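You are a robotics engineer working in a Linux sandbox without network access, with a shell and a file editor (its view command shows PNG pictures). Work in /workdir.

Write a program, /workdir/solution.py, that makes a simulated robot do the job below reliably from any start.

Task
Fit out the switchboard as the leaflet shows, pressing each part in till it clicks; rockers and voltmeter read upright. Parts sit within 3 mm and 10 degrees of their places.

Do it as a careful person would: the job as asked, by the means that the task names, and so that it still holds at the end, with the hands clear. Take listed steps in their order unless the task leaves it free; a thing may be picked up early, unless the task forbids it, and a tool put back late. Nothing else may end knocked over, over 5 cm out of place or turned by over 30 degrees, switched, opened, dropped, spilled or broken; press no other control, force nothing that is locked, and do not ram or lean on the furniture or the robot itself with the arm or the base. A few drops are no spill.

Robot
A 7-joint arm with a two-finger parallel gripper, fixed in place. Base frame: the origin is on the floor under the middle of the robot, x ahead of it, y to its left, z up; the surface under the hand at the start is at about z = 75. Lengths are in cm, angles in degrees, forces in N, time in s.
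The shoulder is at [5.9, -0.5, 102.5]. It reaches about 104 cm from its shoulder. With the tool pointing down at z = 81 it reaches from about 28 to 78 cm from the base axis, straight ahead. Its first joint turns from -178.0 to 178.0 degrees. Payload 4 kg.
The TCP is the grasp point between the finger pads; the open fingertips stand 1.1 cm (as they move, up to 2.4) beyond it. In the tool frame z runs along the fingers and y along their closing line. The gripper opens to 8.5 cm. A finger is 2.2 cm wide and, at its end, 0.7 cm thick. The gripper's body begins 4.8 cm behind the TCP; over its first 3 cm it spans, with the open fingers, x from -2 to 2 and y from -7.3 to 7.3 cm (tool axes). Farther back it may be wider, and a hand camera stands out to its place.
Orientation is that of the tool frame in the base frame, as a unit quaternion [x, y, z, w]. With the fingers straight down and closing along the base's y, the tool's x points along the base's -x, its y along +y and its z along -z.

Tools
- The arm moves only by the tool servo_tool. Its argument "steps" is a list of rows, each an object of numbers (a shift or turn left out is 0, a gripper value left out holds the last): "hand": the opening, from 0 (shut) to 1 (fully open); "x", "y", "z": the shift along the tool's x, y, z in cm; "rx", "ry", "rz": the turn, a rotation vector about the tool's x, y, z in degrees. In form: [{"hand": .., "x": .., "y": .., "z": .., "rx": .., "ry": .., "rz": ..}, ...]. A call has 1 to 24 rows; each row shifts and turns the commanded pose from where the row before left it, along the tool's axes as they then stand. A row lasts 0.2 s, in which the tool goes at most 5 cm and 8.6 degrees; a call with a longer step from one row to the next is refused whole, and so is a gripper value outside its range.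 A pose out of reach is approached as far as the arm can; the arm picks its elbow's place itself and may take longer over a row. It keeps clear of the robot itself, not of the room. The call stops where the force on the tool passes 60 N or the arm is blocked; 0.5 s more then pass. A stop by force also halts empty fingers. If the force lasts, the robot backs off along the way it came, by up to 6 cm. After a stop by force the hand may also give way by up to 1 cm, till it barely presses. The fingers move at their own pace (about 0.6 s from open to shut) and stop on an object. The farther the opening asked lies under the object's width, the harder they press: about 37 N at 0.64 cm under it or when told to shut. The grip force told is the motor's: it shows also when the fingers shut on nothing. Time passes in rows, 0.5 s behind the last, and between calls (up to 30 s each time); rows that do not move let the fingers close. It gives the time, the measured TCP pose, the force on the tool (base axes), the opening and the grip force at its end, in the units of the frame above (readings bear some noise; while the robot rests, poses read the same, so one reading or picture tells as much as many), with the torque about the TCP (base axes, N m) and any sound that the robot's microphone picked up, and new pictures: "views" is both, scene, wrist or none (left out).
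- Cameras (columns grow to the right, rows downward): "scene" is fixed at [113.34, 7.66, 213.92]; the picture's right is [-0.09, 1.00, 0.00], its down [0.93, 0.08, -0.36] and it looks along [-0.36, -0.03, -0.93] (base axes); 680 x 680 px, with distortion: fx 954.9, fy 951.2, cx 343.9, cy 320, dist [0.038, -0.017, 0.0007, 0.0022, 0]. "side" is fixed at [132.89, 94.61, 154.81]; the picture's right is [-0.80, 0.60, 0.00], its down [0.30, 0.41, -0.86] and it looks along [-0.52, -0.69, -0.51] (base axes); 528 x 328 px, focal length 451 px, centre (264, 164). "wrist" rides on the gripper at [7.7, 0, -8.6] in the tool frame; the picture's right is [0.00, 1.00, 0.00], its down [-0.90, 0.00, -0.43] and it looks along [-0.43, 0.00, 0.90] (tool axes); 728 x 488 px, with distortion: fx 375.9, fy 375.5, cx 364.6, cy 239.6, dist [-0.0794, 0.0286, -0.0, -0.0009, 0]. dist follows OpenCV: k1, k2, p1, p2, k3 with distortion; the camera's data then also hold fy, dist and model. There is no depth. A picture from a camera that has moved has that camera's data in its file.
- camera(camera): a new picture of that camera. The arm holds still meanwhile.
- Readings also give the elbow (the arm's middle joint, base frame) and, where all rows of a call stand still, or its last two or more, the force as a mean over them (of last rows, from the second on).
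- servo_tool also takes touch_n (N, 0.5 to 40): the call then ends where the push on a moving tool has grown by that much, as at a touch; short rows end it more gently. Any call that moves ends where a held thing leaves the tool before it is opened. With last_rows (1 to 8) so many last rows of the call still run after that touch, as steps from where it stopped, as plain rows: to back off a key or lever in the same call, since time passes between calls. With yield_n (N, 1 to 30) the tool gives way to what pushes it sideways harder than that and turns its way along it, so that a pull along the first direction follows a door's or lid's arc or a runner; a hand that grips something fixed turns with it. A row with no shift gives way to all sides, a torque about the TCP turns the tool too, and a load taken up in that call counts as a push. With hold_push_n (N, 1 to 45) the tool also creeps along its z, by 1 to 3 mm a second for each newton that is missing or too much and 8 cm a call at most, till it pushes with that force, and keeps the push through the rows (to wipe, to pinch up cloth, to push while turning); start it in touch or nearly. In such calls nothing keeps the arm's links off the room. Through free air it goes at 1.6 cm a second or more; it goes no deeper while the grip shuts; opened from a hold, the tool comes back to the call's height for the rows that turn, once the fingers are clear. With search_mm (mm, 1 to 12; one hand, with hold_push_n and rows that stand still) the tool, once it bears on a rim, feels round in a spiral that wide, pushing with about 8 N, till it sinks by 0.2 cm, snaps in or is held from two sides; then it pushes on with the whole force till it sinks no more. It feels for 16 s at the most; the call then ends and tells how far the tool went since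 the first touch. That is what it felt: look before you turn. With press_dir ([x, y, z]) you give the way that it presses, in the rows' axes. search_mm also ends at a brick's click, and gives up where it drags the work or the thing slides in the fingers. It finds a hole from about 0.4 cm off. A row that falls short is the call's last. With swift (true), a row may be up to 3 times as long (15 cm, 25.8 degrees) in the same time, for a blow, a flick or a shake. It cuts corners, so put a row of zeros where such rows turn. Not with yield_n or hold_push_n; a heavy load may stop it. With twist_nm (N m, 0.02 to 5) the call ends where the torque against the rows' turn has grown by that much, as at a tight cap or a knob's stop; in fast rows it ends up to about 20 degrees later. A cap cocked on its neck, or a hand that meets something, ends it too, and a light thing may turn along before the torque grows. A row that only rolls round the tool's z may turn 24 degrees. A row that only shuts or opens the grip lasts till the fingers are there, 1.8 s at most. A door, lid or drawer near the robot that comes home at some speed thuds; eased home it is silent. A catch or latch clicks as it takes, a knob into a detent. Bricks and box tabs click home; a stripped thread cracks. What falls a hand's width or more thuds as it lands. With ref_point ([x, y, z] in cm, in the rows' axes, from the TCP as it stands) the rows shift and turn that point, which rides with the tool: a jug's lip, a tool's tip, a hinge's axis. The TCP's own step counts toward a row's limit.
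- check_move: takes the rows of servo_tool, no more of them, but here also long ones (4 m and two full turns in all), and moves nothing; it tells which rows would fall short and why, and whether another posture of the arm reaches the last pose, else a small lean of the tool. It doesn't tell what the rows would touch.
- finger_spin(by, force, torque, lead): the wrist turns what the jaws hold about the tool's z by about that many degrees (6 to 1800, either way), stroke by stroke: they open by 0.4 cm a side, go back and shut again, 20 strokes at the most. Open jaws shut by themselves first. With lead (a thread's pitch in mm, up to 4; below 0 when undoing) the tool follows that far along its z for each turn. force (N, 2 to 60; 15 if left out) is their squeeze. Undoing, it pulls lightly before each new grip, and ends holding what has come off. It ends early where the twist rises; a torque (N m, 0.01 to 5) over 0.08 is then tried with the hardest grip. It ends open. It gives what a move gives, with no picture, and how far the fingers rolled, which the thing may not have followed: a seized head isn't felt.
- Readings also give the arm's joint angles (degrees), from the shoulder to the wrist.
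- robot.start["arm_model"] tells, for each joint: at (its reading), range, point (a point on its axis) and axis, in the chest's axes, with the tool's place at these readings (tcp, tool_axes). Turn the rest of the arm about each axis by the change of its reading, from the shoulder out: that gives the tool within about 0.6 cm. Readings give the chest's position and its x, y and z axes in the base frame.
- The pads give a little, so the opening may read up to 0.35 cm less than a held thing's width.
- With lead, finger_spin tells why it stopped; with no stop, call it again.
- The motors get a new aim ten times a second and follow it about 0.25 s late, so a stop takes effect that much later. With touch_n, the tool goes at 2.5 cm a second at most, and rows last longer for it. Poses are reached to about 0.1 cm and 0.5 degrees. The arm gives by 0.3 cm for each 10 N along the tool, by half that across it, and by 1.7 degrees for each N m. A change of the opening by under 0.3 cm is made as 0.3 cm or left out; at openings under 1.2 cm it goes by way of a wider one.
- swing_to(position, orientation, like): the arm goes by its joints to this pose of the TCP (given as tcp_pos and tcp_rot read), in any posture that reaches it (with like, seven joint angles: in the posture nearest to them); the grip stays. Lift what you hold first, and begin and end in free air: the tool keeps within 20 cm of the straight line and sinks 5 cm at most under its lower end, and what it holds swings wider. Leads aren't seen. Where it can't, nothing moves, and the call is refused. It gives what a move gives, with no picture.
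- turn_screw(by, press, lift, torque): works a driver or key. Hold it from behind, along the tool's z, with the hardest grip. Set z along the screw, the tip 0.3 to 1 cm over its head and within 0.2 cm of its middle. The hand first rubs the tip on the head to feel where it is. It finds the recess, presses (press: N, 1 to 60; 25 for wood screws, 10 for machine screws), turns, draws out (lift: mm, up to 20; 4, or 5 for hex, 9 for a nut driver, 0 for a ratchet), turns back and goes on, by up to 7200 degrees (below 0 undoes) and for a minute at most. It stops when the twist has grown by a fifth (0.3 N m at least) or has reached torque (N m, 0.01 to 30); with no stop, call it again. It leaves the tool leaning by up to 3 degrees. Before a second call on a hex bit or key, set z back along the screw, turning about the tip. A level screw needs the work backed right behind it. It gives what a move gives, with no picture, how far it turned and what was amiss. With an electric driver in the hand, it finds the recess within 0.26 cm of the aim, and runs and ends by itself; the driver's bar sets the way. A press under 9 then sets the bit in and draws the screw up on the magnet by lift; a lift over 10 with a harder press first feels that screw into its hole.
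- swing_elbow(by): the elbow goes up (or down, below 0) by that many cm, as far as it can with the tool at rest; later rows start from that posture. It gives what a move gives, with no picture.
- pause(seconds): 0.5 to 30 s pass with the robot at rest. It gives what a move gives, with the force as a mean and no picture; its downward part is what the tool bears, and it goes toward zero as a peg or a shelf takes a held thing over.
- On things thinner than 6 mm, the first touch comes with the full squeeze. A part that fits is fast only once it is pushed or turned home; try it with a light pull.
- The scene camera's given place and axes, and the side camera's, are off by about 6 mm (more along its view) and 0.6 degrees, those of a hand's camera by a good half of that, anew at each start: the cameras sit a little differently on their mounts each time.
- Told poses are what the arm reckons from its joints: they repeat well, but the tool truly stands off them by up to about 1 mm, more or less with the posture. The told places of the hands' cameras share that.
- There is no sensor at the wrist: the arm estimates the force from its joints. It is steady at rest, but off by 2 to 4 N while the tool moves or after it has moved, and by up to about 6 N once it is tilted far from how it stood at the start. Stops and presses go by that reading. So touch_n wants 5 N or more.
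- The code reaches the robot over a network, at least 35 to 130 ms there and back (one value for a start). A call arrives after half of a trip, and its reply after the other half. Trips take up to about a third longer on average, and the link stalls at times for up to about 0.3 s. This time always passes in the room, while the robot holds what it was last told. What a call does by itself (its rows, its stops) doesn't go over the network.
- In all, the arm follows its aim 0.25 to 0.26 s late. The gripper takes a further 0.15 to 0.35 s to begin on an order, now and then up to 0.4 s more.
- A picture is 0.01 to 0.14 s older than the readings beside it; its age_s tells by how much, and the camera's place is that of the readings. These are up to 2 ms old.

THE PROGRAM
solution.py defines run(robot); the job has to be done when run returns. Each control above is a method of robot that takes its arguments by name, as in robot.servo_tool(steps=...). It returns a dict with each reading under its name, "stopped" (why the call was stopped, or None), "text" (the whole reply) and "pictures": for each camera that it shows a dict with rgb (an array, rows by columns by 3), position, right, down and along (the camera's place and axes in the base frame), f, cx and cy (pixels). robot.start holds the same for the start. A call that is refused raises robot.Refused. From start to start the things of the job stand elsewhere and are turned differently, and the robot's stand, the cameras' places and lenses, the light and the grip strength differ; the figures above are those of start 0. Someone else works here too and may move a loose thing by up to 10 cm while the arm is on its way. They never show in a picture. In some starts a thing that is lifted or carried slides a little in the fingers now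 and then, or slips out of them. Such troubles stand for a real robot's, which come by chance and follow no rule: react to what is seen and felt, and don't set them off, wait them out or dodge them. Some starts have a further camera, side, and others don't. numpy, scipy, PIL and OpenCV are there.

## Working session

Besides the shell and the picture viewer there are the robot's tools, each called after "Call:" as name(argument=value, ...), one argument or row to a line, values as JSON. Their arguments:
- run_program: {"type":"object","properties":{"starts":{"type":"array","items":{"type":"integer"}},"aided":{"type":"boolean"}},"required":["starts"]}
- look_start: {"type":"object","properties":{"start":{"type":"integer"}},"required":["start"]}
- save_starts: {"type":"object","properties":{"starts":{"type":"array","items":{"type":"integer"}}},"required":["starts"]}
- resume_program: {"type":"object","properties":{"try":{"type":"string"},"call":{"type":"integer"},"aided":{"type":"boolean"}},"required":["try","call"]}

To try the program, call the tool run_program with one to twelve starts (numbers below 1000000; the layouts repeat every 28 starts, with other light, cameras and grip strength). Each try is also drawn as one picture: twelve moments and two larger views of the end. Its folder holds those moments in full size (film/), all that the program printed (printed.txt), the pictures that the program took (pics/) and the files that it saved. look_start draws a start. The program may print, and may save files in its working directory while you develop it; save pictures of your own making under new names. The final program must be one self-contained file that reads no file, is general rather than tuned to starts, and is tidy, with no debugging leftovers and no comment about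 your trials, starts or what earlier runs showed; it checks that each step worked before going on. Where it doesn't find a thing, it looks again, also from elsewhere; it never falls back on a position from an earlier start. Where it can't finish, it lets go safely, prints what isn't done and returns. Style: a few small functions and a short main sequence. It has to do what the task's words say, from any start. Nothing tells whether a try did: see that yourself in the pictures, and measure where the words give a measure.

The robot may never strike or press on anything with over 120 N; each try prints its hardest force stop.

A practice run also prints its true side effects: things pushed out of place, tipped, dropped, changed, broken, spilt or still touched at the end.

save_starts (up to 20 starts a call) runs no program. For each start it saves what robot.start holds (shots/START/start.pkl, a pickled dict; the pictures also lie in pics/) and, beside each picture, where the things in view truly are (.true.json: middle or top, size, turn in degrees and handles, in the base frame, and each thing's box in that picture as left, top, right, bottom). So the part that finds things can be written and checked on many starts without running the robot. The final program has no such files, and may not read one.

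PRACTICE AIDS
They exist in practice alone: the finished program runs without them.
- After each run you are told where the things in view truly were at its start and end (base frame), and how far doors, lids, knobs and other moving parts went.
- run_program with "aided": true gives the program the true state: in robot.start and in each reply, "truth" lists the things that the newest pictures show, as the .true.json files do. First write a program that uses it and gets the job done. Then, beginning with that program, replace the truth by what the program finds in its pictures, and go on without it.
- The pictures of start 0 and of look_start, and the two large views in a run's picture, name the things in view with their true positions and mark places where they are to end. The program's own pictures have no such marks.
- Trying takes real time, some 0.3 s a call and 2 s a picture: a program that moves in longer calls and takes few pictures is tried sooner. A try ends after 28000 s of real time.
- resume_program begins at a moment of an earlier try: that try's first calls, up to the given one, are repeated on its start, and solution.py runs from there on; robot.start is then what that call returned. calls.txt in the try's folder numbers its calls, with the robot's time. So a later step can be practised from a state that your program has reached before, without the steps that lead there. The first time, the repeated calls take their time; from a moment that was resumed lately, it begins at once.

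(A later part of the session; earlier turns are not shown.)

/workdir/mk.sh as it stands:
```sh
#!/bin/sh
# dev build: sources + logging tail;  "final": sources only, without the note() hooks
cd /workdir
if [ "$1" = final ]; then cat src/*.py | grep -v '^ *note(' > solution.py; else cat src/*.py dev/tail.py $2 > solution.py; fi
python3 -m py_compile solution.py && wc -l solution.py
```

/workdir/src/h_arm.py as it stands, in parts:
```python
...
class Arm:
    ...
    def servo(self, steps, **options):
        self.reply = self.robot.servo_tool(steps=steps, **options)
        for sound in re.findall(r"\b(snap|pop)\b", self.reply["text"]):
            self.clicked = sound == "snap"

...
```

```bash
cd /workdir; tail -12 /tmp/o1.txt | cut -c1-200; ./mk.sh
```

```text
   cap seat[X w3.3+1.5 tilt 32>23 j7 -113>1 tip z0.3] 4.5s
   green rocker mat[Y w4.3+1.5 tilt 24>68 j7 13>128 tip z0.5] seat[X w2.4+1.5 tilt 8>8 j7 164>13 tip z0.7] 1.2s
   white rocker mat[Y w4.3+1.5 tilt 30>52 j7 91>123 tip z-0.1] seat[X w2.4+1.5 tilt 8>8 j7 164>9 tip z0.5] 1.7s
   blue rocker mat[Y w4.3+1.5 tilt 3>7 j7 17>68 tip z0.4] mat[Y w4.3+1.5 tilt 37>45 j7 -70>-116 tip z0.4] seat[X w2.4+1.5 tilt 0>0 j7 1>6 tip z0.5] 4.1s
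   red rocker seat[X w2.4+1.5 tilt 0>0 j7 30>1 tip z0.5] 0.2s
   yellow rocker mat[Y w4.3+1.5 tilt 22>60 j7 108>132 tip z0.4] seat[X w2.4+1.5 tilt 0>0 j7 163>-3 tip z0.5] 1.1s
   orange breaker seat[Y w2.0+1.5 tilt 0>0 j7 72>103 tip z0.8] 0.2s
   orange breaker seat[X w0.7+1.5 tilt 0>0 j7 -26>9 tip z0.8] 0.2s
   red breaker seat[X w0.7+1.5 tilt 0>0 j7 -13>5 tip z0.8] 0.1s
   red breaker seat[X w0.7+1.5 tilt 0>0 j7 -30>1 tip z0.8] 0.2s
   blue breaker seat[Y w2.0+1.5 tilt 0>0 j7 68>87 tip z0.8] 0.2s
   cover seat[Y w3.8+1.5 tilt 0>0 j7 73>-85 tip z0.8] 0.1s
1611 solution.py
```

Call:
run_program(
  starts=[14,5,6],
  aided=true,
)

```text
start 14: the program ran to its end; ended at 809 s after 486 calls; force stops 0; side effects: none; picture: runs/014_start14/film.png
truly, at the start (base frame, cm): switchboard case middle [66.5, 3.0, 77.3], turned -161.0 degrees; round voltmeter middle [48.3, -32.2, 77.4], turned -102.0 degrees; black power outlet middle [65.1, -30.8, 77.4], turned 92.0 degrees; red outlet cap middle [64.4, -19.3, 76.8], turned 128.0 degrees; green rocker middle [44.1, -24.1, 76.9], turned -177.0 degrees; white rocker middle [57.7, -34.0, 77.5], turned 92.0 degrees; blue rocker middle [54.9, -26.8, 77.1], turned 58.0 degrees; red rocker middle [60.5, -25.3, 77.1], turned 12.0 degrees; yellow rocker middle [45.9, -12.8, 76.2], turned 30.0 degrees; orange breaker middle [58.1, 35.2, 77.5], turned 89.0 degrees; orange breaker middle [58.0, 26.4, 77.5], turned 89.0 degrees; red breaker middle [57.9, 22.0, 77.5], turned 89.0 degrees; red breaker middle [58.2, 39.6, 77.5], turned 89.0 degrees; blue breaker middle [58.1, 30.8, 77.5], turned 89.0 degrees; clear breaker cover middle [49.6, 30.9, 77.3], turned 89.0 degrees; switchboard leaflet middle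 [31.4, 4.3, 88.3], turned 88.0 degrees
truly, at the end (base frame, cm): switchboard case middle [66.5, 3.0, 77.3], turned -161.0 degrees; round voltmeter middle [73.5, -1.8, 78.8], turned -162.0 degrees; black power outlet middle [64.0, -5.0, 78.8], turned 122.0 degrees; red outlet cap middle [64.0, -5.0, 80.4], turned 128.0 degrees; green rocker middle [75.0, 5.5, 78.9], turned -161.0 degrees; white rocker middle [70.8, 4.1, 78.9], turned -160.0 degrees; blue rocker middle [66.6, 2.6, 78.9], turned -161.0 degrees; red rocker middle [62.5, 1.2, 78.9], turned -161.0 degrees; yellow rocker middle [58.3, -0.2, 78.9], turned -161.0 degrees; orange breaker middle [72.7, 11.9, 79.2], turned -161.0 degrees; orange breaker middle [68.6, 10.5, 79.2], turned -161.0 degrees; red breaker middle [64.4, 9.1, 79.2], turned -161.0 degrees; red breaker middle [60.3, 7.6, 79.2], turned -161.0 degrees; blue breaker middle [56.1, 6.2, 79.2], turned -161.0 degrees; clear breaker cover middle [64.4, 9.1, 80.4], turned 19.0 degrees; breaker board middle [58.0, 30.8, 76.2], turned 89.0 degrees
green rocker: it has moved
blue rocker: it slipped out
All parts are fitted.
t 808.7 pics 106

start 5: the program ran to its end; ended at 826 s after 478 calls; force stops 0; side effects: none; picture: runs/014_start5/film.png
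truly, at the start (base frame, cm): switchboard case middle [49.5, -51.8, 77.3], turned -33.0 degrees; round voltmeter middle [7.9, -61.9, 76.7], turned 69.0 degrees; black power outlet middle [26.7, -75.5, 77.4], turned 48.0 degrees; red outlet cap middle [41.1, -68.4, 76.8], turned 120.0 degrees; green rocker middle [24.8, -48.6, 76.5], turned 97.0 degrees; white rocker middle [34.7, -66.0, 77.1], turned -131.0 degrees; blue rocker middle [21.5, -63.9, 77.1], turned -22.0 degrees; red rocker middle [33.8, -58.6, 76.8], turned 21.0 degrees; yellow rocker middle [19.3, -71.2, 77.1], turned 73.0 degrees; orange breaker middle [66.3, -22.9, 77.5], turned 45.0 degrees; orange breaker middle [60.1, -29.1, 77.5], turned 45.0 degrees; red breaker middle [56.9, -32.2, 77.5], turned 45.0 degrees; red breaker middle [69.5, -19.9, 77.5], turned 45.0 degrees; blue breaker middle [63.2, -26.0, 77.5], turned 45.0 degrees; clear breaker cover middle [60.5, -17.1, 77.3], turned -125.0 degrees; switchboard leaflet middle [26.6, -25.1, 88.3], turned 45.0 degrees
truly, at the end (base frame, cm): switchboard case middle [49.5, -51.8, 77.3], turned -33.0 degrees; round voltmeter middle [49.0, -43.4, 78.8], turned -29.0 degrees; black power outlet middle [57.4, -48.8, 78.8], turned 71.0 degrees; red outlet cap middle [57.4, -48.8, 80.4], turned 134.0 degrees; green rocker middle [42.3, -46.7, 78.9], turned -32.0 degrees; white rocker middle [46.0, -49.1, 78.9], turned -33.0 degrees; blue rocker middle [49.7, -51.5, 78.9], turned -32.0 degrees; red rocker middle [53.4, -53.9, 78.9], turned -33.0 degrees; yellow rocker middle [57.1, -56.3, 78.9], turned -33.0 degrees; orange breaker middle [38.6, -52.4, 79.2], turned -33.0 degrees; orange breaker middle [42.3, -54.8, 79.2], turned -33.0 degrees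; red breaker middle [49.7, -59.6, 79.2], turned -33.0 degrees; red breaker middle [46.0, -57.2, 79.2], turned -33.0 degrees; blue breaker middle [53.4, -62.0, 79.2], turned -33.0 degrees; clear breaker cover middle [46.0, -57.2, 80.4], turned 147.0 degrees; rocker board middle [24.2, -67.8, 75.4], turned 48.0 degrees
All parts are fitted.
t 825.9 pics 99

start 6: the program ran to its end; ended at 808 s after 486 calls; force stops 0; side effects: none; picture: runs/014_start6/film.png
truly, at the start (base frame, cm): switchboard case middle [61.8, 8.3, 77.3], turned 87.0 degrees; round voltmeter middle [56.7, -7.3, 76.7], turned 52.0 degrees; black power outlet middle [63.6, -6.9, 76.7], turned -157.0 degrees; red outlet cap middle [65.8, -14.7, 76.8], turned 9.0 degrees; green rocker middle [51.1, -7.7, 76.6], turned 86.0 degrees; white rocker middle [58.9, -26.4, 77.1], turned 108.0 degrees; blue rocker middle [52.0, -20.7, 77.1], turned 167.0 degrees; red rocker middle [44.5, -17.7, 76.6], turned -180.0 degrees; yellow rocker middle [52.1, -30.6, 77.1], turned -55.0 degrees; orange breaker middle [58.5, 40.4, 77.5], turned 90.0 degrees; orange breaker middle [58.5, 31.6, 77.5], turned 90.0 degrees; red breaker middle [58.5, 27.2, 77.5], turned 90.0 degrees; red breaker middle [58.5, 44.8, 77.5], turned 90.0 degrees; blue breaker middle [58.5, 36.0, 77.5], turned 90.0 degrees; clear breaker cover middle [46.0, 38.4, 77.1], turned 89.0 degrees; switchboard leaflet middle [32.4, 12.2, 88.3], turned 93.0 degrees
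truly, at the end (base frame, cm): switchboard case middle [61.8, 8.3, 77.3], turned 87.0 degrees; round voltmeter middle [54.8, 3.7, 78.8], turned 86.0 degrees; black power outlet middle [55.3, 13.7, 78.8], turned -162.0 degrees; red outlet cap middle [55.3, 13.7, 80.4], turned 39.0 degrees; green rocker middle [61.0, -0.4, 78.9], turned 87.0 degrees; white rocker middle [61.2, 4.0, 78.9], turned 87.0 degrees; blue rocker middle [61.4, 8.4, 78.9], turned 87.0 degrees; red rocker middle [61.6, 12.8, 78.9], turned 87.0 degrees; yellow rocker middle [61.9, 17.1, 78.9], turned 87.0 degrees; orange breaker middle [67.8, -0.8, 79.2], turned 87.0 degrees; orange breaker middle [68.0, 3.6, 79.2], turned 87.0 degrees; red breaker middle [68.2, 8.0, 79.2], turned 87.0 degrees; red breaker middle [68.4, 12.4, 79.2], turned 87.0 degrees; blue breaker middle [68.6, 16.8, 79.2], turned 87.0 degrees; clear breaker cover middle [68.2, 8.0, 80.4], turned 87.0 degrees; breaker board middle [58.4, 36.0, 76.2], turned 90.0 degrees
voltmeter: it has moved
voltmeter: it slipped out
blue rocker: it slipped out
All parts are fitted.
t 808.4 pics 103
```

```bash
cd /workdir; for s in 14 5 6; do echo == $s; grep -v '#[0-9]' runs/014_start$s/trace.txt | grep -E 'carried|SETBACK|NOT SEEN' | cut -c1-150; done
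```

```text
== 14
  72.2 update 2 voltmeter size 44 cpu 3.0 NOT SEEN ?
  72.2 update 3 voltmeter size 44 cpu 2.6 NOT SEEN ?
 103.5 carried 9 sup 0.46 case 0.85 [-0.01  0.07  0.04] tilt 0/0 yaw -161/-162
 132.5 carried 14 sup 0.57 case 0.92 [-0.15  0.04 -0.01] tilt 0/0 yaw 19/120
 159.9 carried 19 sup 0.49 case 0.92 [-0.12  0.09 -0.01] tilt 0/1 yaw -11/128
 189.3 SETBACK green rocker <run_path>.Setback: it has moved
 200.7 update 23 green rocker size 22 cpu 0.5 NOT SEEN [8.21 1.07 0.65] tilt 101/82 yaw -164/-23
 233.2 carried 29 sup 0.78 case 0.85 [-0.17 -0.03 -0.04] tilt 82/82 yaw 30/31
 264.1 carried 34 sup 0.71 case 0.00 [-0.06  0.01  0.1 ] tilt 0/1 yaw 75/75
 294.9 carried 39 sup 0.55 case 0.86 [ 0.07 -0.14  0.03] tilt 0/1 yaw -161/-161
 332.2 carried 44 sup 0.39 case 0.77 [-0.02  0.02 -0.  ] tilt 0/1 yaw -161/-161
 369.1 carried 49 sup 0.80 case 0.00 [0.   0.04 0.04] tilt 0/1 yaw 75/75
 395.4 SETBACK blue rocker <run_path>.Setback: it slipped out
 418.8 carried 58 sup 0.65 case 0.76 [ 0.02 -0.01  0.02] tilt 0/0 yaw -161/-161
 456.6 carried 63 sup 0.51 case 0.00 [-0.01  0.05  0.17] tilt 0/1 yaw 60/60
 489.5 carried 68 sup 0.42 case 0.70 [-0.02 -0.11  0.05] tilt 0/0 yaw -161/-161
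 533.9 carried 73 sup 0.62 case 0.81 [-0.12 -0.    0.07] tilt 82/82 yaw 59/59
 567.0 carried 78 sup 0.57 case 0.00 [0.01 0.06 0.05] tilt 0/1 yaw 60/60
 599.1 carried 83 sup 0.70 case 0.66 [-0.04  0.    0.01] tilt 0/1 yaw -161/-161
 631.2 carried 88 sup 0.11 case 0.76 [ 0.03 -0.05 -0.06] tilt 0/1 yaw -161/-161
 660.1 carried 93 sup 0.18 case 0.81 [ 0.   -0.13  0.04] tilt 0/1 yaw -161/-161
 696.2 carried 98 sup 0.75 case 0.80 [-0.08 -0.01 -0.04] tilt 0/1 yaw -161/-161
 726.6 carried 103 sup 0.67 case 0.77 [-0.12  0.01  0.03] tilt 0/3 yaw -161/-161
 765.8 carried 108 sup 0.12 case 0.79 [ 0.02  0.   -0.08] tilt 0/1 yaw -161/-162
 797.7 carried 113 sup 0.50 case 0.57 [-0.05  0.01  0.28] tilt 0/0 yaw 19/19
== 5
  85.5 carried 6 sup 0.81 case 0.00 [-0.01 -0.03 -0.11] tilt 0/1 yaw 60/132
 121.7 carried 11 sup 0.19 case 0.90 [0.05 0.06 0.01] tilt 0/0 yaw -32/-28
 154.8 carried 16 sup 0.68 case 0.92 [ 0.08 -0.07 -0.1 ] tilt 0/1 yaw 12/71
 182.6 carried 21 sup 0.68 case 0.93 [ 0.12 -0.06  0.01] tilt 0/0 yaw 12/134
 224.6 carried 26 sup 0.84 case 0.97 [0.11 0.01 0.14] tilt 0/1 yaw -165/-165
 254.8 carried 31 sup 0.43 case 0.81 [0.1  0.02 0.04] tilt 0/1 yaw -33/-33
 296.1 carried 36 sup 0.47 case 0.81 [ 0.04 -0.1   0.02] tilt 1/1 yaw 180/-180
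 328.9 carried 41 sup 0.12 case 0.83 [ 0.12  0.05 -0.09] tilt 0/1 yaw -33/-33
 370.8 carried 46 sup 0.72 case 0.00 [ 0.04  0.02 -0.11] tilt 0/1 yaw 15/15
 400.1 carried 51 sup 0.33 case 0.78 [-0.11 -0.15 -0.05] tilt 0/0 yaw -33/-33
 455.1 carried 56 sup 0.40 case 0.75 [ 0.08  0.05 -0.03] tilt 82/82 yaw 1/13
 485.1 carried 61 sup 0.51 case 0.00 [ 0.07 -0.01 -0.01] tilt 0/1 yaw 30/30
 509.4 carried 66 sup 0.50 case 0.67 [-0.05 -0.13 -0.  ] tilt 0/0 yaw -33/-32
 546.5 carried 71 sup 0.62 case 0.00 [-0.01 -0.    0.02] tilt 82/82 yaw 15/13
 578.2 carried 76 sup 0.37 case 0.00 [ 0.09 -0.02  0.02] tilt 0/0 yaw 30/30
 608.6 carried 81 sup 0.49 case 0.83 [0.04 0.02 0.09] tilt 0/3 yaw -33/-32
 643.2 carried 86 sup 0.21 case 0.74 [ 0.02 -0.02 -0.08] tilt 0/2 yaw -33/-33
 671.0 carried 91 sup 0.07 case 0.84 [-0.02 -0.08  0.04] tilt 0/1 yaw -33/-32
 709.8 carried 96 sup 0.57 case 0.83 [ 0.01 -0.    0.04] tilt 0/1 yaw -32/-33
 743.8 carried 101 sup 0.72 case 0.91 [ 0.   -0.02  0.02] tilt 0/2 yaw -32/-33
 774.1 carried 106 sup 0.72 case 0.90 [-0.02 -0.11 -0.02] tilt 0/3 yaw -33/-32
 814.6 carried 111 sup 0.27 case 0.64 [-0.1   0.   -0.02] tilt 0/0 yaw -33/147
== 6
  91.8 SETBACK voltmeter <run_path>.Setback: it has moved
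 122.8 carried 10 sup 0.10 case 0.95 [-0.15 -0.21  0.09] tilt 0/1 yaw -60/33
 148.5 SETBACK voltmeter <run_path>.Setback: it slipped out
 172.6 carried 19 sup 0.39 case 0.88 [-0.2  -0.05 -0.13] tilt 0/1 yaw 87/86
 212.9 carried 24 sup 0.60 case 0.83 [ 0.01 -0.08 -0.05] tilt 0/3 yaw -45/171
 239.4 carried 29 sup 0.50 case 0.82 [-0.02 -0.07 -0.03] tilt 0/1 yaw 27/-163
 268.1 carried 34 sup 0.52 case 0.80 [0.01 0.04 0.02] tilt 0/0 yaw 27/38
 303.7 carried 39 sup 0.19 case 0.00 [0.02 0.24 0.22] tilt 0/2 yaw 90/90
 331.7 carried 44 sup 0.69 case 0.86 [ 0.05  0.02 -0.01] tilt 0/0 yaw 87/88
 366.3 carried 49 sup 0.49 case 0.00 [0.05 0.01 0.02] tilt 0/0 yaw 60/60
 398.2 carried 54 sup 0.38 case 0.80 [ 0.02 -0.05 -0.04] tilt 1/1 yaw 87/87
 432.4 SETBACK blue rocker <run_path>.Setback: it slipped out
 465.3 carried 63 sup 0.45 case 0.80 [-0.06 -0.12  0.13] tilt 0/0 yaw 87/87
 508.6 carried 68 sup 0.53 case 0.78 [-0.02  0.15  0.22] tilt 0/13 yaw -105/-104
 539.6 carried 73 sup 0.44 case 0.70 [-0.01  0.04  0.02] tilt 0/0 yaw 87/87
 592.5 carried 78 sup 0.59 case 0.00 [0.   0.02 0.03] tilt 0/1 yaw 60/60
 622.0 carried 83 sup 0.43 case 0.67 [-0.12  0.01  0.12] tilt 0/0 yaw 87/87
 649.5 carried 88 sup 0.28 case 0.80 [-0.02  0.04  0.03] tilt 0/0 yaw 87/87
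 677.4 carried 93 sup 0.14 case 0.76 [-0.05 -0.01 -0.08] tilt 1/2 yaw 87/87
 705.0 carried 98 sup 0.57 case 0.82 [-0.02  0.04 -0.02] tilt 0/0 yaw 87/88
 732.6 carried 103 sup 0.42 case 0.81 [ 0.05 -0.08  0.04] tilt 0/1 yaw 87/87
 763.8 carried 108 sup 0.66 case 0.88 [-0.02  0.04  0.03] tilt 0/1 yaw 87/87
 798.0 carried 113 sup 0.26 case 0.66 [ 0.01 -0.04 -0.05] tilt 0/2 yaw 87/87
```

View /workdir/runs/014_start6/film.png

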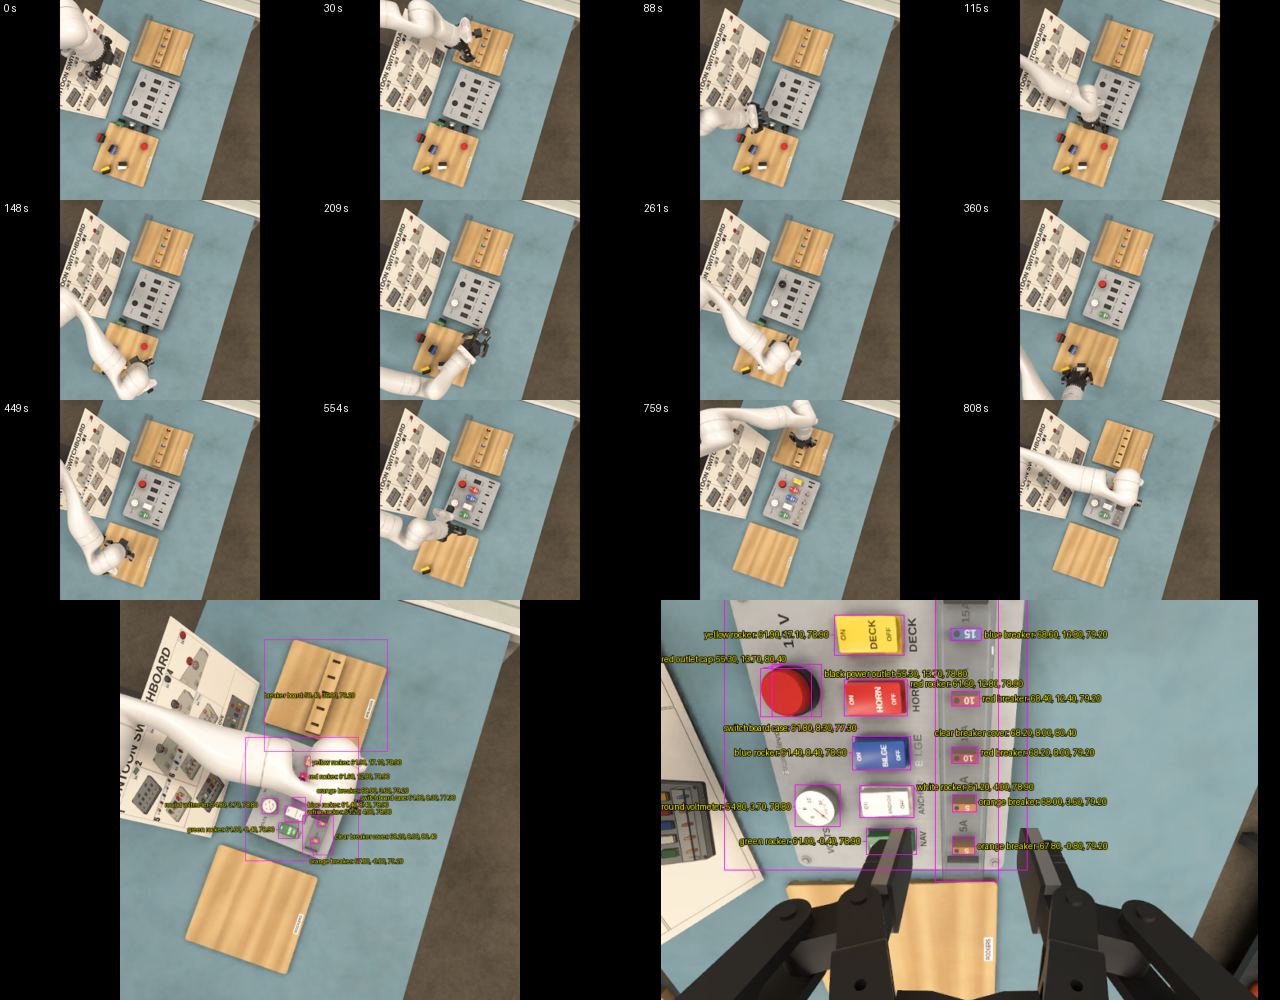

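```bash
cd /workdir; grep -E 'hold_push|touch_n|SETBACK|PLAN' runs/014_start6/trace.txt | cut -c1-200 | sed -e "s/servo_tool //" -e 's/el=.*j7=[-0-9]*//' | head -120
```

```text
  79.5 PLAN 4 voltmeter mat X w3.7+1.5 tilt 24>52 readable False tip [ 0.   -0.07  0.05] pick [56.61 -6.07 79.  ] place [ 66.55 -24.14  79.11] cpu 4.7
  91.8 SETBACK voltmeter <run_path>.Setback: it has moved
 100.5 PLAN 7 voltmeter mat X w3.7+1.5 tilt 16>60 readable False tip [-0.18  0.67  0.23] pick [56.72 -5.98 78.41] place [ 66.58 -23.42  79.04] cpu 3.2
 113.5    #47 n=7 {'touch_n': 7} p=[56.58 -6.01 78.57] F=[0.  0.5 3.8] gap=5.24  
 125.0    #54 n=7 {'touch_n': 7} p=[ 66.6  -23.35  79.15] F=[-0.2 -0.7  2.6] gap=3.65  
 132.7 PLAN 12 voltmeter seat X w3.7+1.5 tilt 0>0 readable True tip [ 0.   -0.    0.33] pick [ 67.72 -22.23  80.3 ] place [54.78  3.72 81.64] cpu 1.3
 144.3    #66 n=7 {'touch_n': 7} p=[ 67.66 -22.22  80.26] F=[1.3 1.  0. ] gap=5.21  
 148.5 SETBACK voltmeter <run_path>.Setback: it slipped out
 158.3 PLAN 16 voltmeter seat X w3.7+1.5 tilt 0>0 readable True tip [ 0.   -0.    0.33] pick [ 68.3  -21.86  80.3 ] place [54.78  3.72 81.64] cpu 1.3
 167.2    #82 n=7 {'touch_n': 7} p=[ 68.2  -21.84  80.21] F=[-0.6 -2.   0.8] gap=5.21  
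 174.5    #87 n=6 {'touch_n': 7} p=[54.77  3.73 83.24] F=[-0.9 -1.9 -1.7] gap=3.69  stopped in row 5: the force on the tool changed by as much as was asked; the commanded
 175.6    #88 n=3 {'touch_n': 7} p=[54.79  3.74 83.25] F=[-0.7 -0.6 -3. ] gap=3.69  stopped in row 2: the force on the tool changed by as much as was asked; the commanded
 177.2    #89 n=5 {'hold_push_n': 9} p=[54.65  3.67 81.69] F=[-4.  -3.   4.3] gap=3.69  
 178.8    #90 n=5 {'hold_push_n': 26} p=[54.65  3.69 81.56] F=[-11.9  -3.3  25.6] gap=3.69  heard: snap 
 180.5    #91 n=5 {'hold_push_n': 4} p=[54.65  3.69 81.56] F=[-4.9 -2.3  3. ] gap=3.69  
 190.7 PLAN 21 outlet mat X w3.7+0.8 tilt 17>68 readable True tip [-0.08  0.31 -0.05] pick [62.9  -6.34 78.71] place [74.59 -8.07 77.6 ] cpu 4.5
 203.6    #104 n=6 {'touch_n': 7} p=[62.98 -6.37 78.78] F=[-1.   1.1 -0.3] gap=4.52  
 214.9    #111 n=6 {'touch_n': 7} p=[74.63 -8.09 77.64] F=[-0.1 -1.8  1.7] gap=3.69  
 224.8 PLAN 26 outlet seat Y w3.7+1.5 tilt 0>0 readable True tip [ 0.   -0.    0.33] pick [75.53 -6.41 79.39] place [55.27 13.71 81.63] cpu 2.0
 233.4    #123 n=6 {'touch_n': 7} p=[75.53 -6.35 79.31] F=[-0.9 -2.2  2.4] gap=5.24  
 241.4    #128 n=6 {'touch_n': 7} p=[55.26 13.66 81.89] F=[-1.5 -1.5  0.4] gap=3.69  
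 243.0    #129 n=5 {'hold_push_n': 9} p=[55.26 13.68 81.72] F=[-4.6 -3.9  9.8] gap=3.69  
 244.6    #130 n=5 {'hold_push_n': 26} p=[55.34 13.67 81.38] F=[-7.  -4.4 23.1] gap=3.69  heard: snap 
 246.2    #131 n=5 {'hold_push_n': 4} p=[55.34 13.68 81.38] F=[-0.6 -2.8  2.6] gap=3.69  
 254.5 PLAN 31 cap seat Y w3.3+1.5 tilt 0>0 readable True tip [ 0.   -0.    0.24] pick [ 65.8  -14.66  79.33] place [55.27 13.71 82.78] cpu 2.1
 262.6    #142 n=6 {'touch_n': 7} p=[ 65.8  -14.7   79.35] F=[ 1.3  0.2 -0.9] gap=4.77  
 270.4    #147 n=6 {'touch_n': 7} p=[55.31 13.71 83.44] F=[-0.6 -0.1 -0.8] gap=3.29  stopped in row 6: the force on the tool changed by as much as was asked; the commanded 
 271.2    #148 n=1 {'touch_n': 7} p=[55.32 13.69 83.11] F=[ 0.1  0.7 -0.6] gap=3.29  
 272.8    #149 n=5 {'hold_push_n': 9} p=[55.33 13.67 83.05] F=[-0.8 -0.2  8. ] gap=3.29  
 274.4    #150 n=5 {'hold_push_n': 26} p=[55.27 13.65 82.94] F=[-8.2 -2.4 26.2] gap=3.29  heard: snap 
 276.1    #151 n=5 {'hold_push_n': 4} p=[55.27 13.66 82.94] F=[-0.9 -0.3  2.7] gap=3.29  
 284.1 PLAN 36 green rocker mat Y w4.3+1.5 tilt 33>38 readable False tip [0.37 0.   0.11] pick [51.04 -8.61 78.74] place [ 63.5  -12.78  79.55] cpu 1.2
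 295.1    #163 n=6 {'touch_n': 7} p=[51.03 -8.7  78.83] F=[ 1.7 -0.5  1.5] gap=5.79  
 306.3    #170 n=7 {'touch_n': 7} p=[ 63.52 -12.81  79.76] F=[-0.3 -1.2  0.3] gap=4.41  stopped in row 7: the force on the tool changed by as much as was asked; the comm
 307.1    #171 n=1 {'touch_n': 7} p=[ 63.5  -12.78  79.74] F=[-1.2 -1.9  3.8] gap=4.41  
 320.9 PLAN 41 green rocker seat X w2.4+1.5 tilt 0>0 readable True tip [ 0.   -0.    0.73] pick [ 63.52 -14.69  80.82] place [60.99 -0.39 82.14] cpu 0.2
 327.4    #184 n=6 {'touch_n': 7} p=[ 63.51 -14.67  80.79] F=[ 0.   0.6 -0.9] gap=3.95  
 333.8    #189 n=6 {'touch_n': 7} p=[61.03 -0.38 82.38] F=[ 1.1 -1.2  1.2] gap=2.32  
 335.4    #190 n=5 {'hold_push_n': 9} p=[61.04 -0.42 82.3 ] F=[-2.6 -1.4  9.3] gap=2.32  
 337.0    #191 n=5 {'hold_push_n': 26} p=[61.02 -0.44 82.21] F=[-7.8 -0.6 25. ] gap=2.32  heard: snap 
 338.6    #192 n=5 {'hold_push_n': 4} p=[61.02 -0.44 82.21] F=[-0.2 -0.6  3.3] gap=2.32  
 346.6 PLAN 46 white rocker mat Y w4.3+1.5 tilt 22>60 readable False tip [-0.26  0.    0.3 ] pick [ 59.35 -27.59  79.04] place [ 60.34 -21.05  79.09] cpu 0.7
 356.7    #204 n=7 {'touch_n': 7} p=[ 59.34 -27.62  79.  ] F=[ 0.  -1.2  0.6] gap=5.83  
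 368.6    #211 n=7 {'touch_n': 7} p=[ 60.36 -21.09  79.08] F=[-1.6 -3.4 -0.7] gap=4.41  
 383.8 PLAN 51 white rocker seat X w2.4+1.5 tilt 0>0 readable True tip [ 0.   -0.    0.48] pick [ 59.51 -22.53  80.57] place [61.2   4.   81.89] cpu 0.2
 392.9    #225 n=7 {'touch_n': 7} p=[ 59.51 -22.43  80.55] F=[-1.3  0.5 -0.4] gap=3.88  
 400.2    #230 n=6 {'touch_n': 7} p=[61.19  3.99 82.22] F=[0.2 1.3 1.9] gap=2.28  
 401.9    #231 n=5 {'hold_push_n': 9} p=[61.18  3.98 82.03] F=[-2.6  0.5  9.6] gap=2.28  
 403.5    #232 n=5 {'hold_push_n': 26} p=[61.14  3.96 81.95] F=[-11.5  -0.9  27.3] gap=2.28  heard: snap 
 405.1    #233 n=5 {'hold_push_n': 4} p=[61.14  3.96 81.95] F=[-5.8 -1.3  5.2] gap=2.28  
 414.0 PLAN 56 blue rocker mat Y w4.3+1.5 tilt 29>52 readable False tip [-0.04  0.    0.42] pick [ 53.65 -21.03  79.15] place [ 59.05 -20.17  79.46] cpu 0.6
 422.3    #244 n=6 {'touch_n': 7} p=[ 53.62 -21.    79.12] F=[-1.  -3.7 -1. ] gap=5.83  
 432.4 SETBACK blue rocker <run_path>.Setback: it slipped out
 441.1 PLAN 60 blue rocker seat Y w4.3+1.5 tilt 0>0 readable True tip [0.  0.  0.4] pick [ 57.04 -18.06  80.31] place [61.42  8.4  81.63] cpu 0.4
 453.2    #263 n=7 {'touch_n': 7} p=[ 57.08 -18.02  80.37] F=[0.3 0.2 1.1] gap=5.79  
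 467.1    #271 n=6 {'touch_n': 7} p=[61.51  8.41 83.5 ] F=[ 1.  -0.3 -0.8] gap=4.01  stopped in row 5: the force on the tool changed by as much as was asked; the commande
 468.3    #272 n=4 {'touch_n': 7} p=[61.5   8.39 83.49] F=[ 1.1 -1.6 -1.6] gap=4.01  stopped in row 3: the force on the tool changed by as much as was asked; the commande
 470.0    #273 n=5 {'hold_push_n': 9} p=[61.45  8.3  81.9 ] F=[-3.5 -3.8  5.4] gap=4.01  
 471.6    #274 n=5 {'hold_push_n': 26} p=[61.41  8.23 81.77] F=[-10.6  -5.5  25.5] gap=4.01  heard: snap 
 473.2    #275 n=5 {'hold_push_n': 4} p=[61.41  8.23 81.77] F=[-2.8 -3.7  2.5] gap=4.01  
 484.1 PLAN 65 red rocker mat Y w4.3+1.5 tilt 30>68 readable False tip [-0.05  0.    0.43] pick [ 42.65 -17.65  78.37] place [ 62.98 -16.44  78.96] cpu 0.5
 496.4    #289 n=7 {'touch_n': 7} p=[ 42.63 -17.65  78.26] F=[-0.4  1.3  0.9] gap=5.79  
 511.1    #296 n=7 {'touch_n': 7} p=[ 63.05 -16.48  79.33] F=[-0.5 -3.6  0.4] gap=4.41  stopped in row 7: the force on the tool changed by as much as was asked; the comma
 511.9    #297 n=1 {'touch_n': 7} p=[ 63.   -16.43  79.32] F=[ 0.4 -3.9  6.4] gap=4.41  
 521.0 PLAN 70 red rocker seat X w2.4+1.5 tilt 7>8 readable True tip [ 0.   -0.04  0.48] pick [ 63.69 -14.86  80.55] place [61.36 12.81 81.87] cpu 0.2
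 529.5    #309 n=7 {'touch_n': 7} p=[ 63.73 -14.86  80.54] F=[ 1.9 -1.1  1.2] gap=3.91  
 541.6    #316 n=6 {'touch_n': 7} p=[61.32 12.75 82.18] F=[-0.6 -2.1  0.7] gap=2.28  
 543.2    #317 n=5 {'hold_push_n': 9} p=[61.32 12.76 82.04] F=[-4.6 -1.9  9.6] gap=2.28  
 544.8    #318 n=5 {'hold_push_n': 26} p=[61.3  12.78 81.92] F=[-10.6  -2.8  25.8] gap=2.28  heard: snap 
 546.4    #319 n=5 {'hold_push_n': 4} p=[61.3  12.77 81.92] F=[-2.2 -0.5  3.7] gap=2.28  
 558.9 PLAN 75 yellow rocker mat Y w4.3+1.5 tilt 37>45 readable False tip [-0.04  0.    0.41] pick [ 51.   -29.03  78.99] place [ 52.27 -25.17  79.67] cpu 0.7
 573.5    #333 n=7 {'touch_n': 7} p=[ 51.03 -29.03  78.97] F=[ 1.3  1.6 -0.1] gap=5.83  
 594.7    #342 n=7 {'touch_n': 7} p=[ 52.26 -25.12  79.74] F=[-1.2 -2.   3.5] gap=4.41  
 609.2 PLAN 80 yellow rocker seat X w2.4+1.5 tilt 0>0 readable True tip [ 0.   -0.    0.48] pick [ 51.52 -26.48  80.57] place [61.85 17.19 81.89] cpu 0.2
 616.1    #355 n=7 {'touch_n': 7} p=[ 51.46 -26.51  80.52] F=[ 0.6 -2.1  0.3] gap=3.91  
 624.0    #360 n=6 {'touch_n': 7} p=[61.83 17.18 82.22] F=[-1.5 -1.4 -0.3] gap=2.28  
 625.7    #361 n=5 {'hold_push_n': 9} p=[61.82 17.19 82.21] F=[-3.9 -2.4  9.1] gap=2.28  
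 627.3    #362 n=5 {'hold_push_n': 26} p=[61.8  17.14 82.1 ] F=[-11.6  -5.   25.5] gap=2.28  heard: snap 
 628.9    #363 n=5 {'hold_push_n': 4} p=[61.8  17.14 82.1 ] F=[-4.2 -2.5  3.8] gap=2.28  
 637.2 PLAN 85 orange breaker seat Y w2.0+1.5 tilt 0>0 readable True tip [-0.    0.    0.85] pick [58.51 40.42 80.63] place [67.78 -0.72 82.28] cpu 0.3
 644.0    #374 n=6 {'touch_n': 7} p=[58.45 40.45 80.6 ] F=[ 0.4 -0.6 -1.8] gap=3.51  
 651.5    #379 n=6 {'touch_n': 7} p=[67.73 -0.72 82.57] F=[ 1.4 -0.5  0.7] gap=1.99  
 653.1    #380 n=5 {'hold_push_n': 9} p=[67.82 -0.69 82.43] F=[-0.3 -0.9  8.3] gap=1.99  
 654.7    #381 n=5 {'hold_push_n': 26} p=[67.77 -0.72 82.32] F=[-9.4 -1.  26. ] gap=1.99  heard: snap 
 656.4    #382 n=5 {'hold_push_n': 4} p=[67.76 -0.72 82.32] F=[-0.5 -0.4  2.8] gap=1.99  
 664.6 PLAN 90 orange breaker seat X w0.7+1.5 tilt 0>0 readable True tip [0.   0.   0.85] pick [58.45 31.62 80.65] place [68.    3.67 82.3 ] cpu 0.1
 672.4    #393 n=6 {'touch_n': 7} p=[58.45 31.66 80.57] F=[ 0.3 -1.1  1.2] gap=2.2  
 679.6    #398 n=6 {'touch_n': 7} p=[67.98  3.7  82.53] F=[-1.5 -2.   2.3] gap=0.72  
 681.2    #399 n=5 {'hold_push_n': 9} p=[68.    3.69 82.39] F=[-2.7 -3.2  9.3] gap=0.72  
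 682.9    #400 n=5 {'hold_push_n': 26} p=[67.99  3.64 82.29] F=[-9.8 -4.6 26.8] gap=0.68  heard: snap 
 684.5    #401 n=5 {'hold_push_n': 4} p=[68.    3.61 82.29] F=[-0.1 -4.3  2.8] gap=0.68  
 693.2 PLAN 95 red breaker seat X w0.7+1.5 tilt 0>0 readable True tip [0.   0.   0.85] pick [58.5  27.21 80.65] place [68.21  8.07 82.3 ] cpu 0.2
 700.5    #412 n=7 {'touch_n': 7} p=[58.42 27.22 80.64] F=[-0.6 -1.5  0.1] gap=2.17  
 707.2    #417 n=6 {'touch_n': 7} p=[68.16  8.09 82.57] F=[ 1.8 -1.2 -1.2] gap=0.68  
 708.8    #418 n=5 {'hold_push_n': 9} p=[68.19  8.09 82.46] F=[-2.8 -3.3  9.9] gap=0.68  
 710.4    #419 n=5 {'hold_push_n': 26} p=[68.17  8.05 82.36] F=[-8.9 -3.2 26. ] gap=0.68  heard: snap 
 712.1    #420 n=5 {'hold_push_n': 4} p=[68.18  8.04 82.36] F=[-1.6 -2.5  3.3] gap=0.68  
 720.9 PLAN 100 red breaker seat X w0.7+1.5 tilt 0>0 readable True tip [0.   0.   0.85] pick [58.44 44.8  80.65] place [68.43 12.46 82.3 ] cpu 0.2
 727.6    #431 n=6 {'touch_n': 7} p=[58.44 44.77 80.65] F=[1.9 0.1 0.3] gap=2.2  
 735.0    #436 n=6 {'touch_n': 7} p=[68.41 12.52 83.21] F=[ 0.2 -2.9  0. ] gap=0.68  stopped in row 6: the force on the tool changed by as much as was asked; the commanded
 736.2    #437 n=2 {'touch_n': 7} p=[68.44 12.53 83.21] F=[ 0.3 -1.5 -0.4] gap=0.68  stopped in row 2: the force on the tool changed by as much as was asked; the commanded
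 737.8    #438 n=5 {'hold_push_n': 9} p=[68.45 12.53 83.2 ] F=[-3.4 -2.2  9.8] gap=0.68  
 741.7    #439 n=5 {'hold_push_n': 10, 'search_mm': 3} p=[68.28 12.37 82.51] F=[0.6 1.  2.3] gap=0.68  the tool went since the first touch: [-0.17, -0.16, -0.68] stopped i
 743.3    #440 n=5 {'hold_push_n': 26} p=[68.37 12.4  82.34] F=[-8.1 -1.  24.8] gap=0.68  heard: snap 
 745.0    #441 n=5 {'hold_push_n': 4} p=[68.37 12.4  82.34] F=[-0.3  0.6  3.9] gap=0.68  
 753.4 PLAN 105 blue breaker seat Y w2.0+1.5 tilt 0>0 readable True tip [-0.    0.    0.85] pick [58.43 36.01 80.63] place [68.64 16.85 82.28] cpu 0.2
 759.4    #452 n=6 {'touch_n': 7} p=[58.44 36.   80.61] F=[0.7 0.1 0.3] gap=3.51  
 765.9    #457 n=6 {'touch_n': 7} p=[68.67 16.87 82.57] F=[-0.4 -2.4 -0.2] gap=1.99  
 767.5    #458 n=5 {'hold_push_n': 9} p=[68.68 16.88 82.45] F=[-3.9 -1.8  9.4] gap=1.99  
 769.1    #459 n=5 {'hold_push_n': 26} p=[68.64 16.84 82.33] F=[-8.7 -4.  26.3] gap=1.99  heard: snap 
 770.7    #460 n=5 {'hold_push_n': 4} p=[68.64 16.84 82.33] F=[ 0.6 -2.8  3.4] gap=1.99  
 784.5 PLAN 110 cover seat Y w3.8+1.5 tilt 0>0 readable True tip [-0.    0.    0.75] pick [45.66 38.33 78.94] place [68.21  8.07 82.04] cpu 0.2
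 792.0    #475 n=8 {'touch_n': 7} p=[45.58 38.36 78.65] F=[ 1.2 -0.9  1. ] gap=5.32  
 800.1    #480 n=6 {'touch_n': 7} p=[68.17  8.06 82.36] F=[-0.4 -0.7  0.1] gap=3.84  
 801.8    #481 n=5 {'hold_push_n': 9} p=[68.25  8.06 82.08] F=[-2.4 -3.6  7.5] gap=3.8  
 803.4    #482 n=5 {'hold_push_n': 26} p=[68.22  8.02 81.94] F=[-9.5 -2.9 24.8] gap=3.8  heard: snap 
 805.0    #483 n=5 {'hold_push_n': 4} p=[68.21  8.02 81.94] F=[-0.1 -2.4  3.7] gap=3.8  
```

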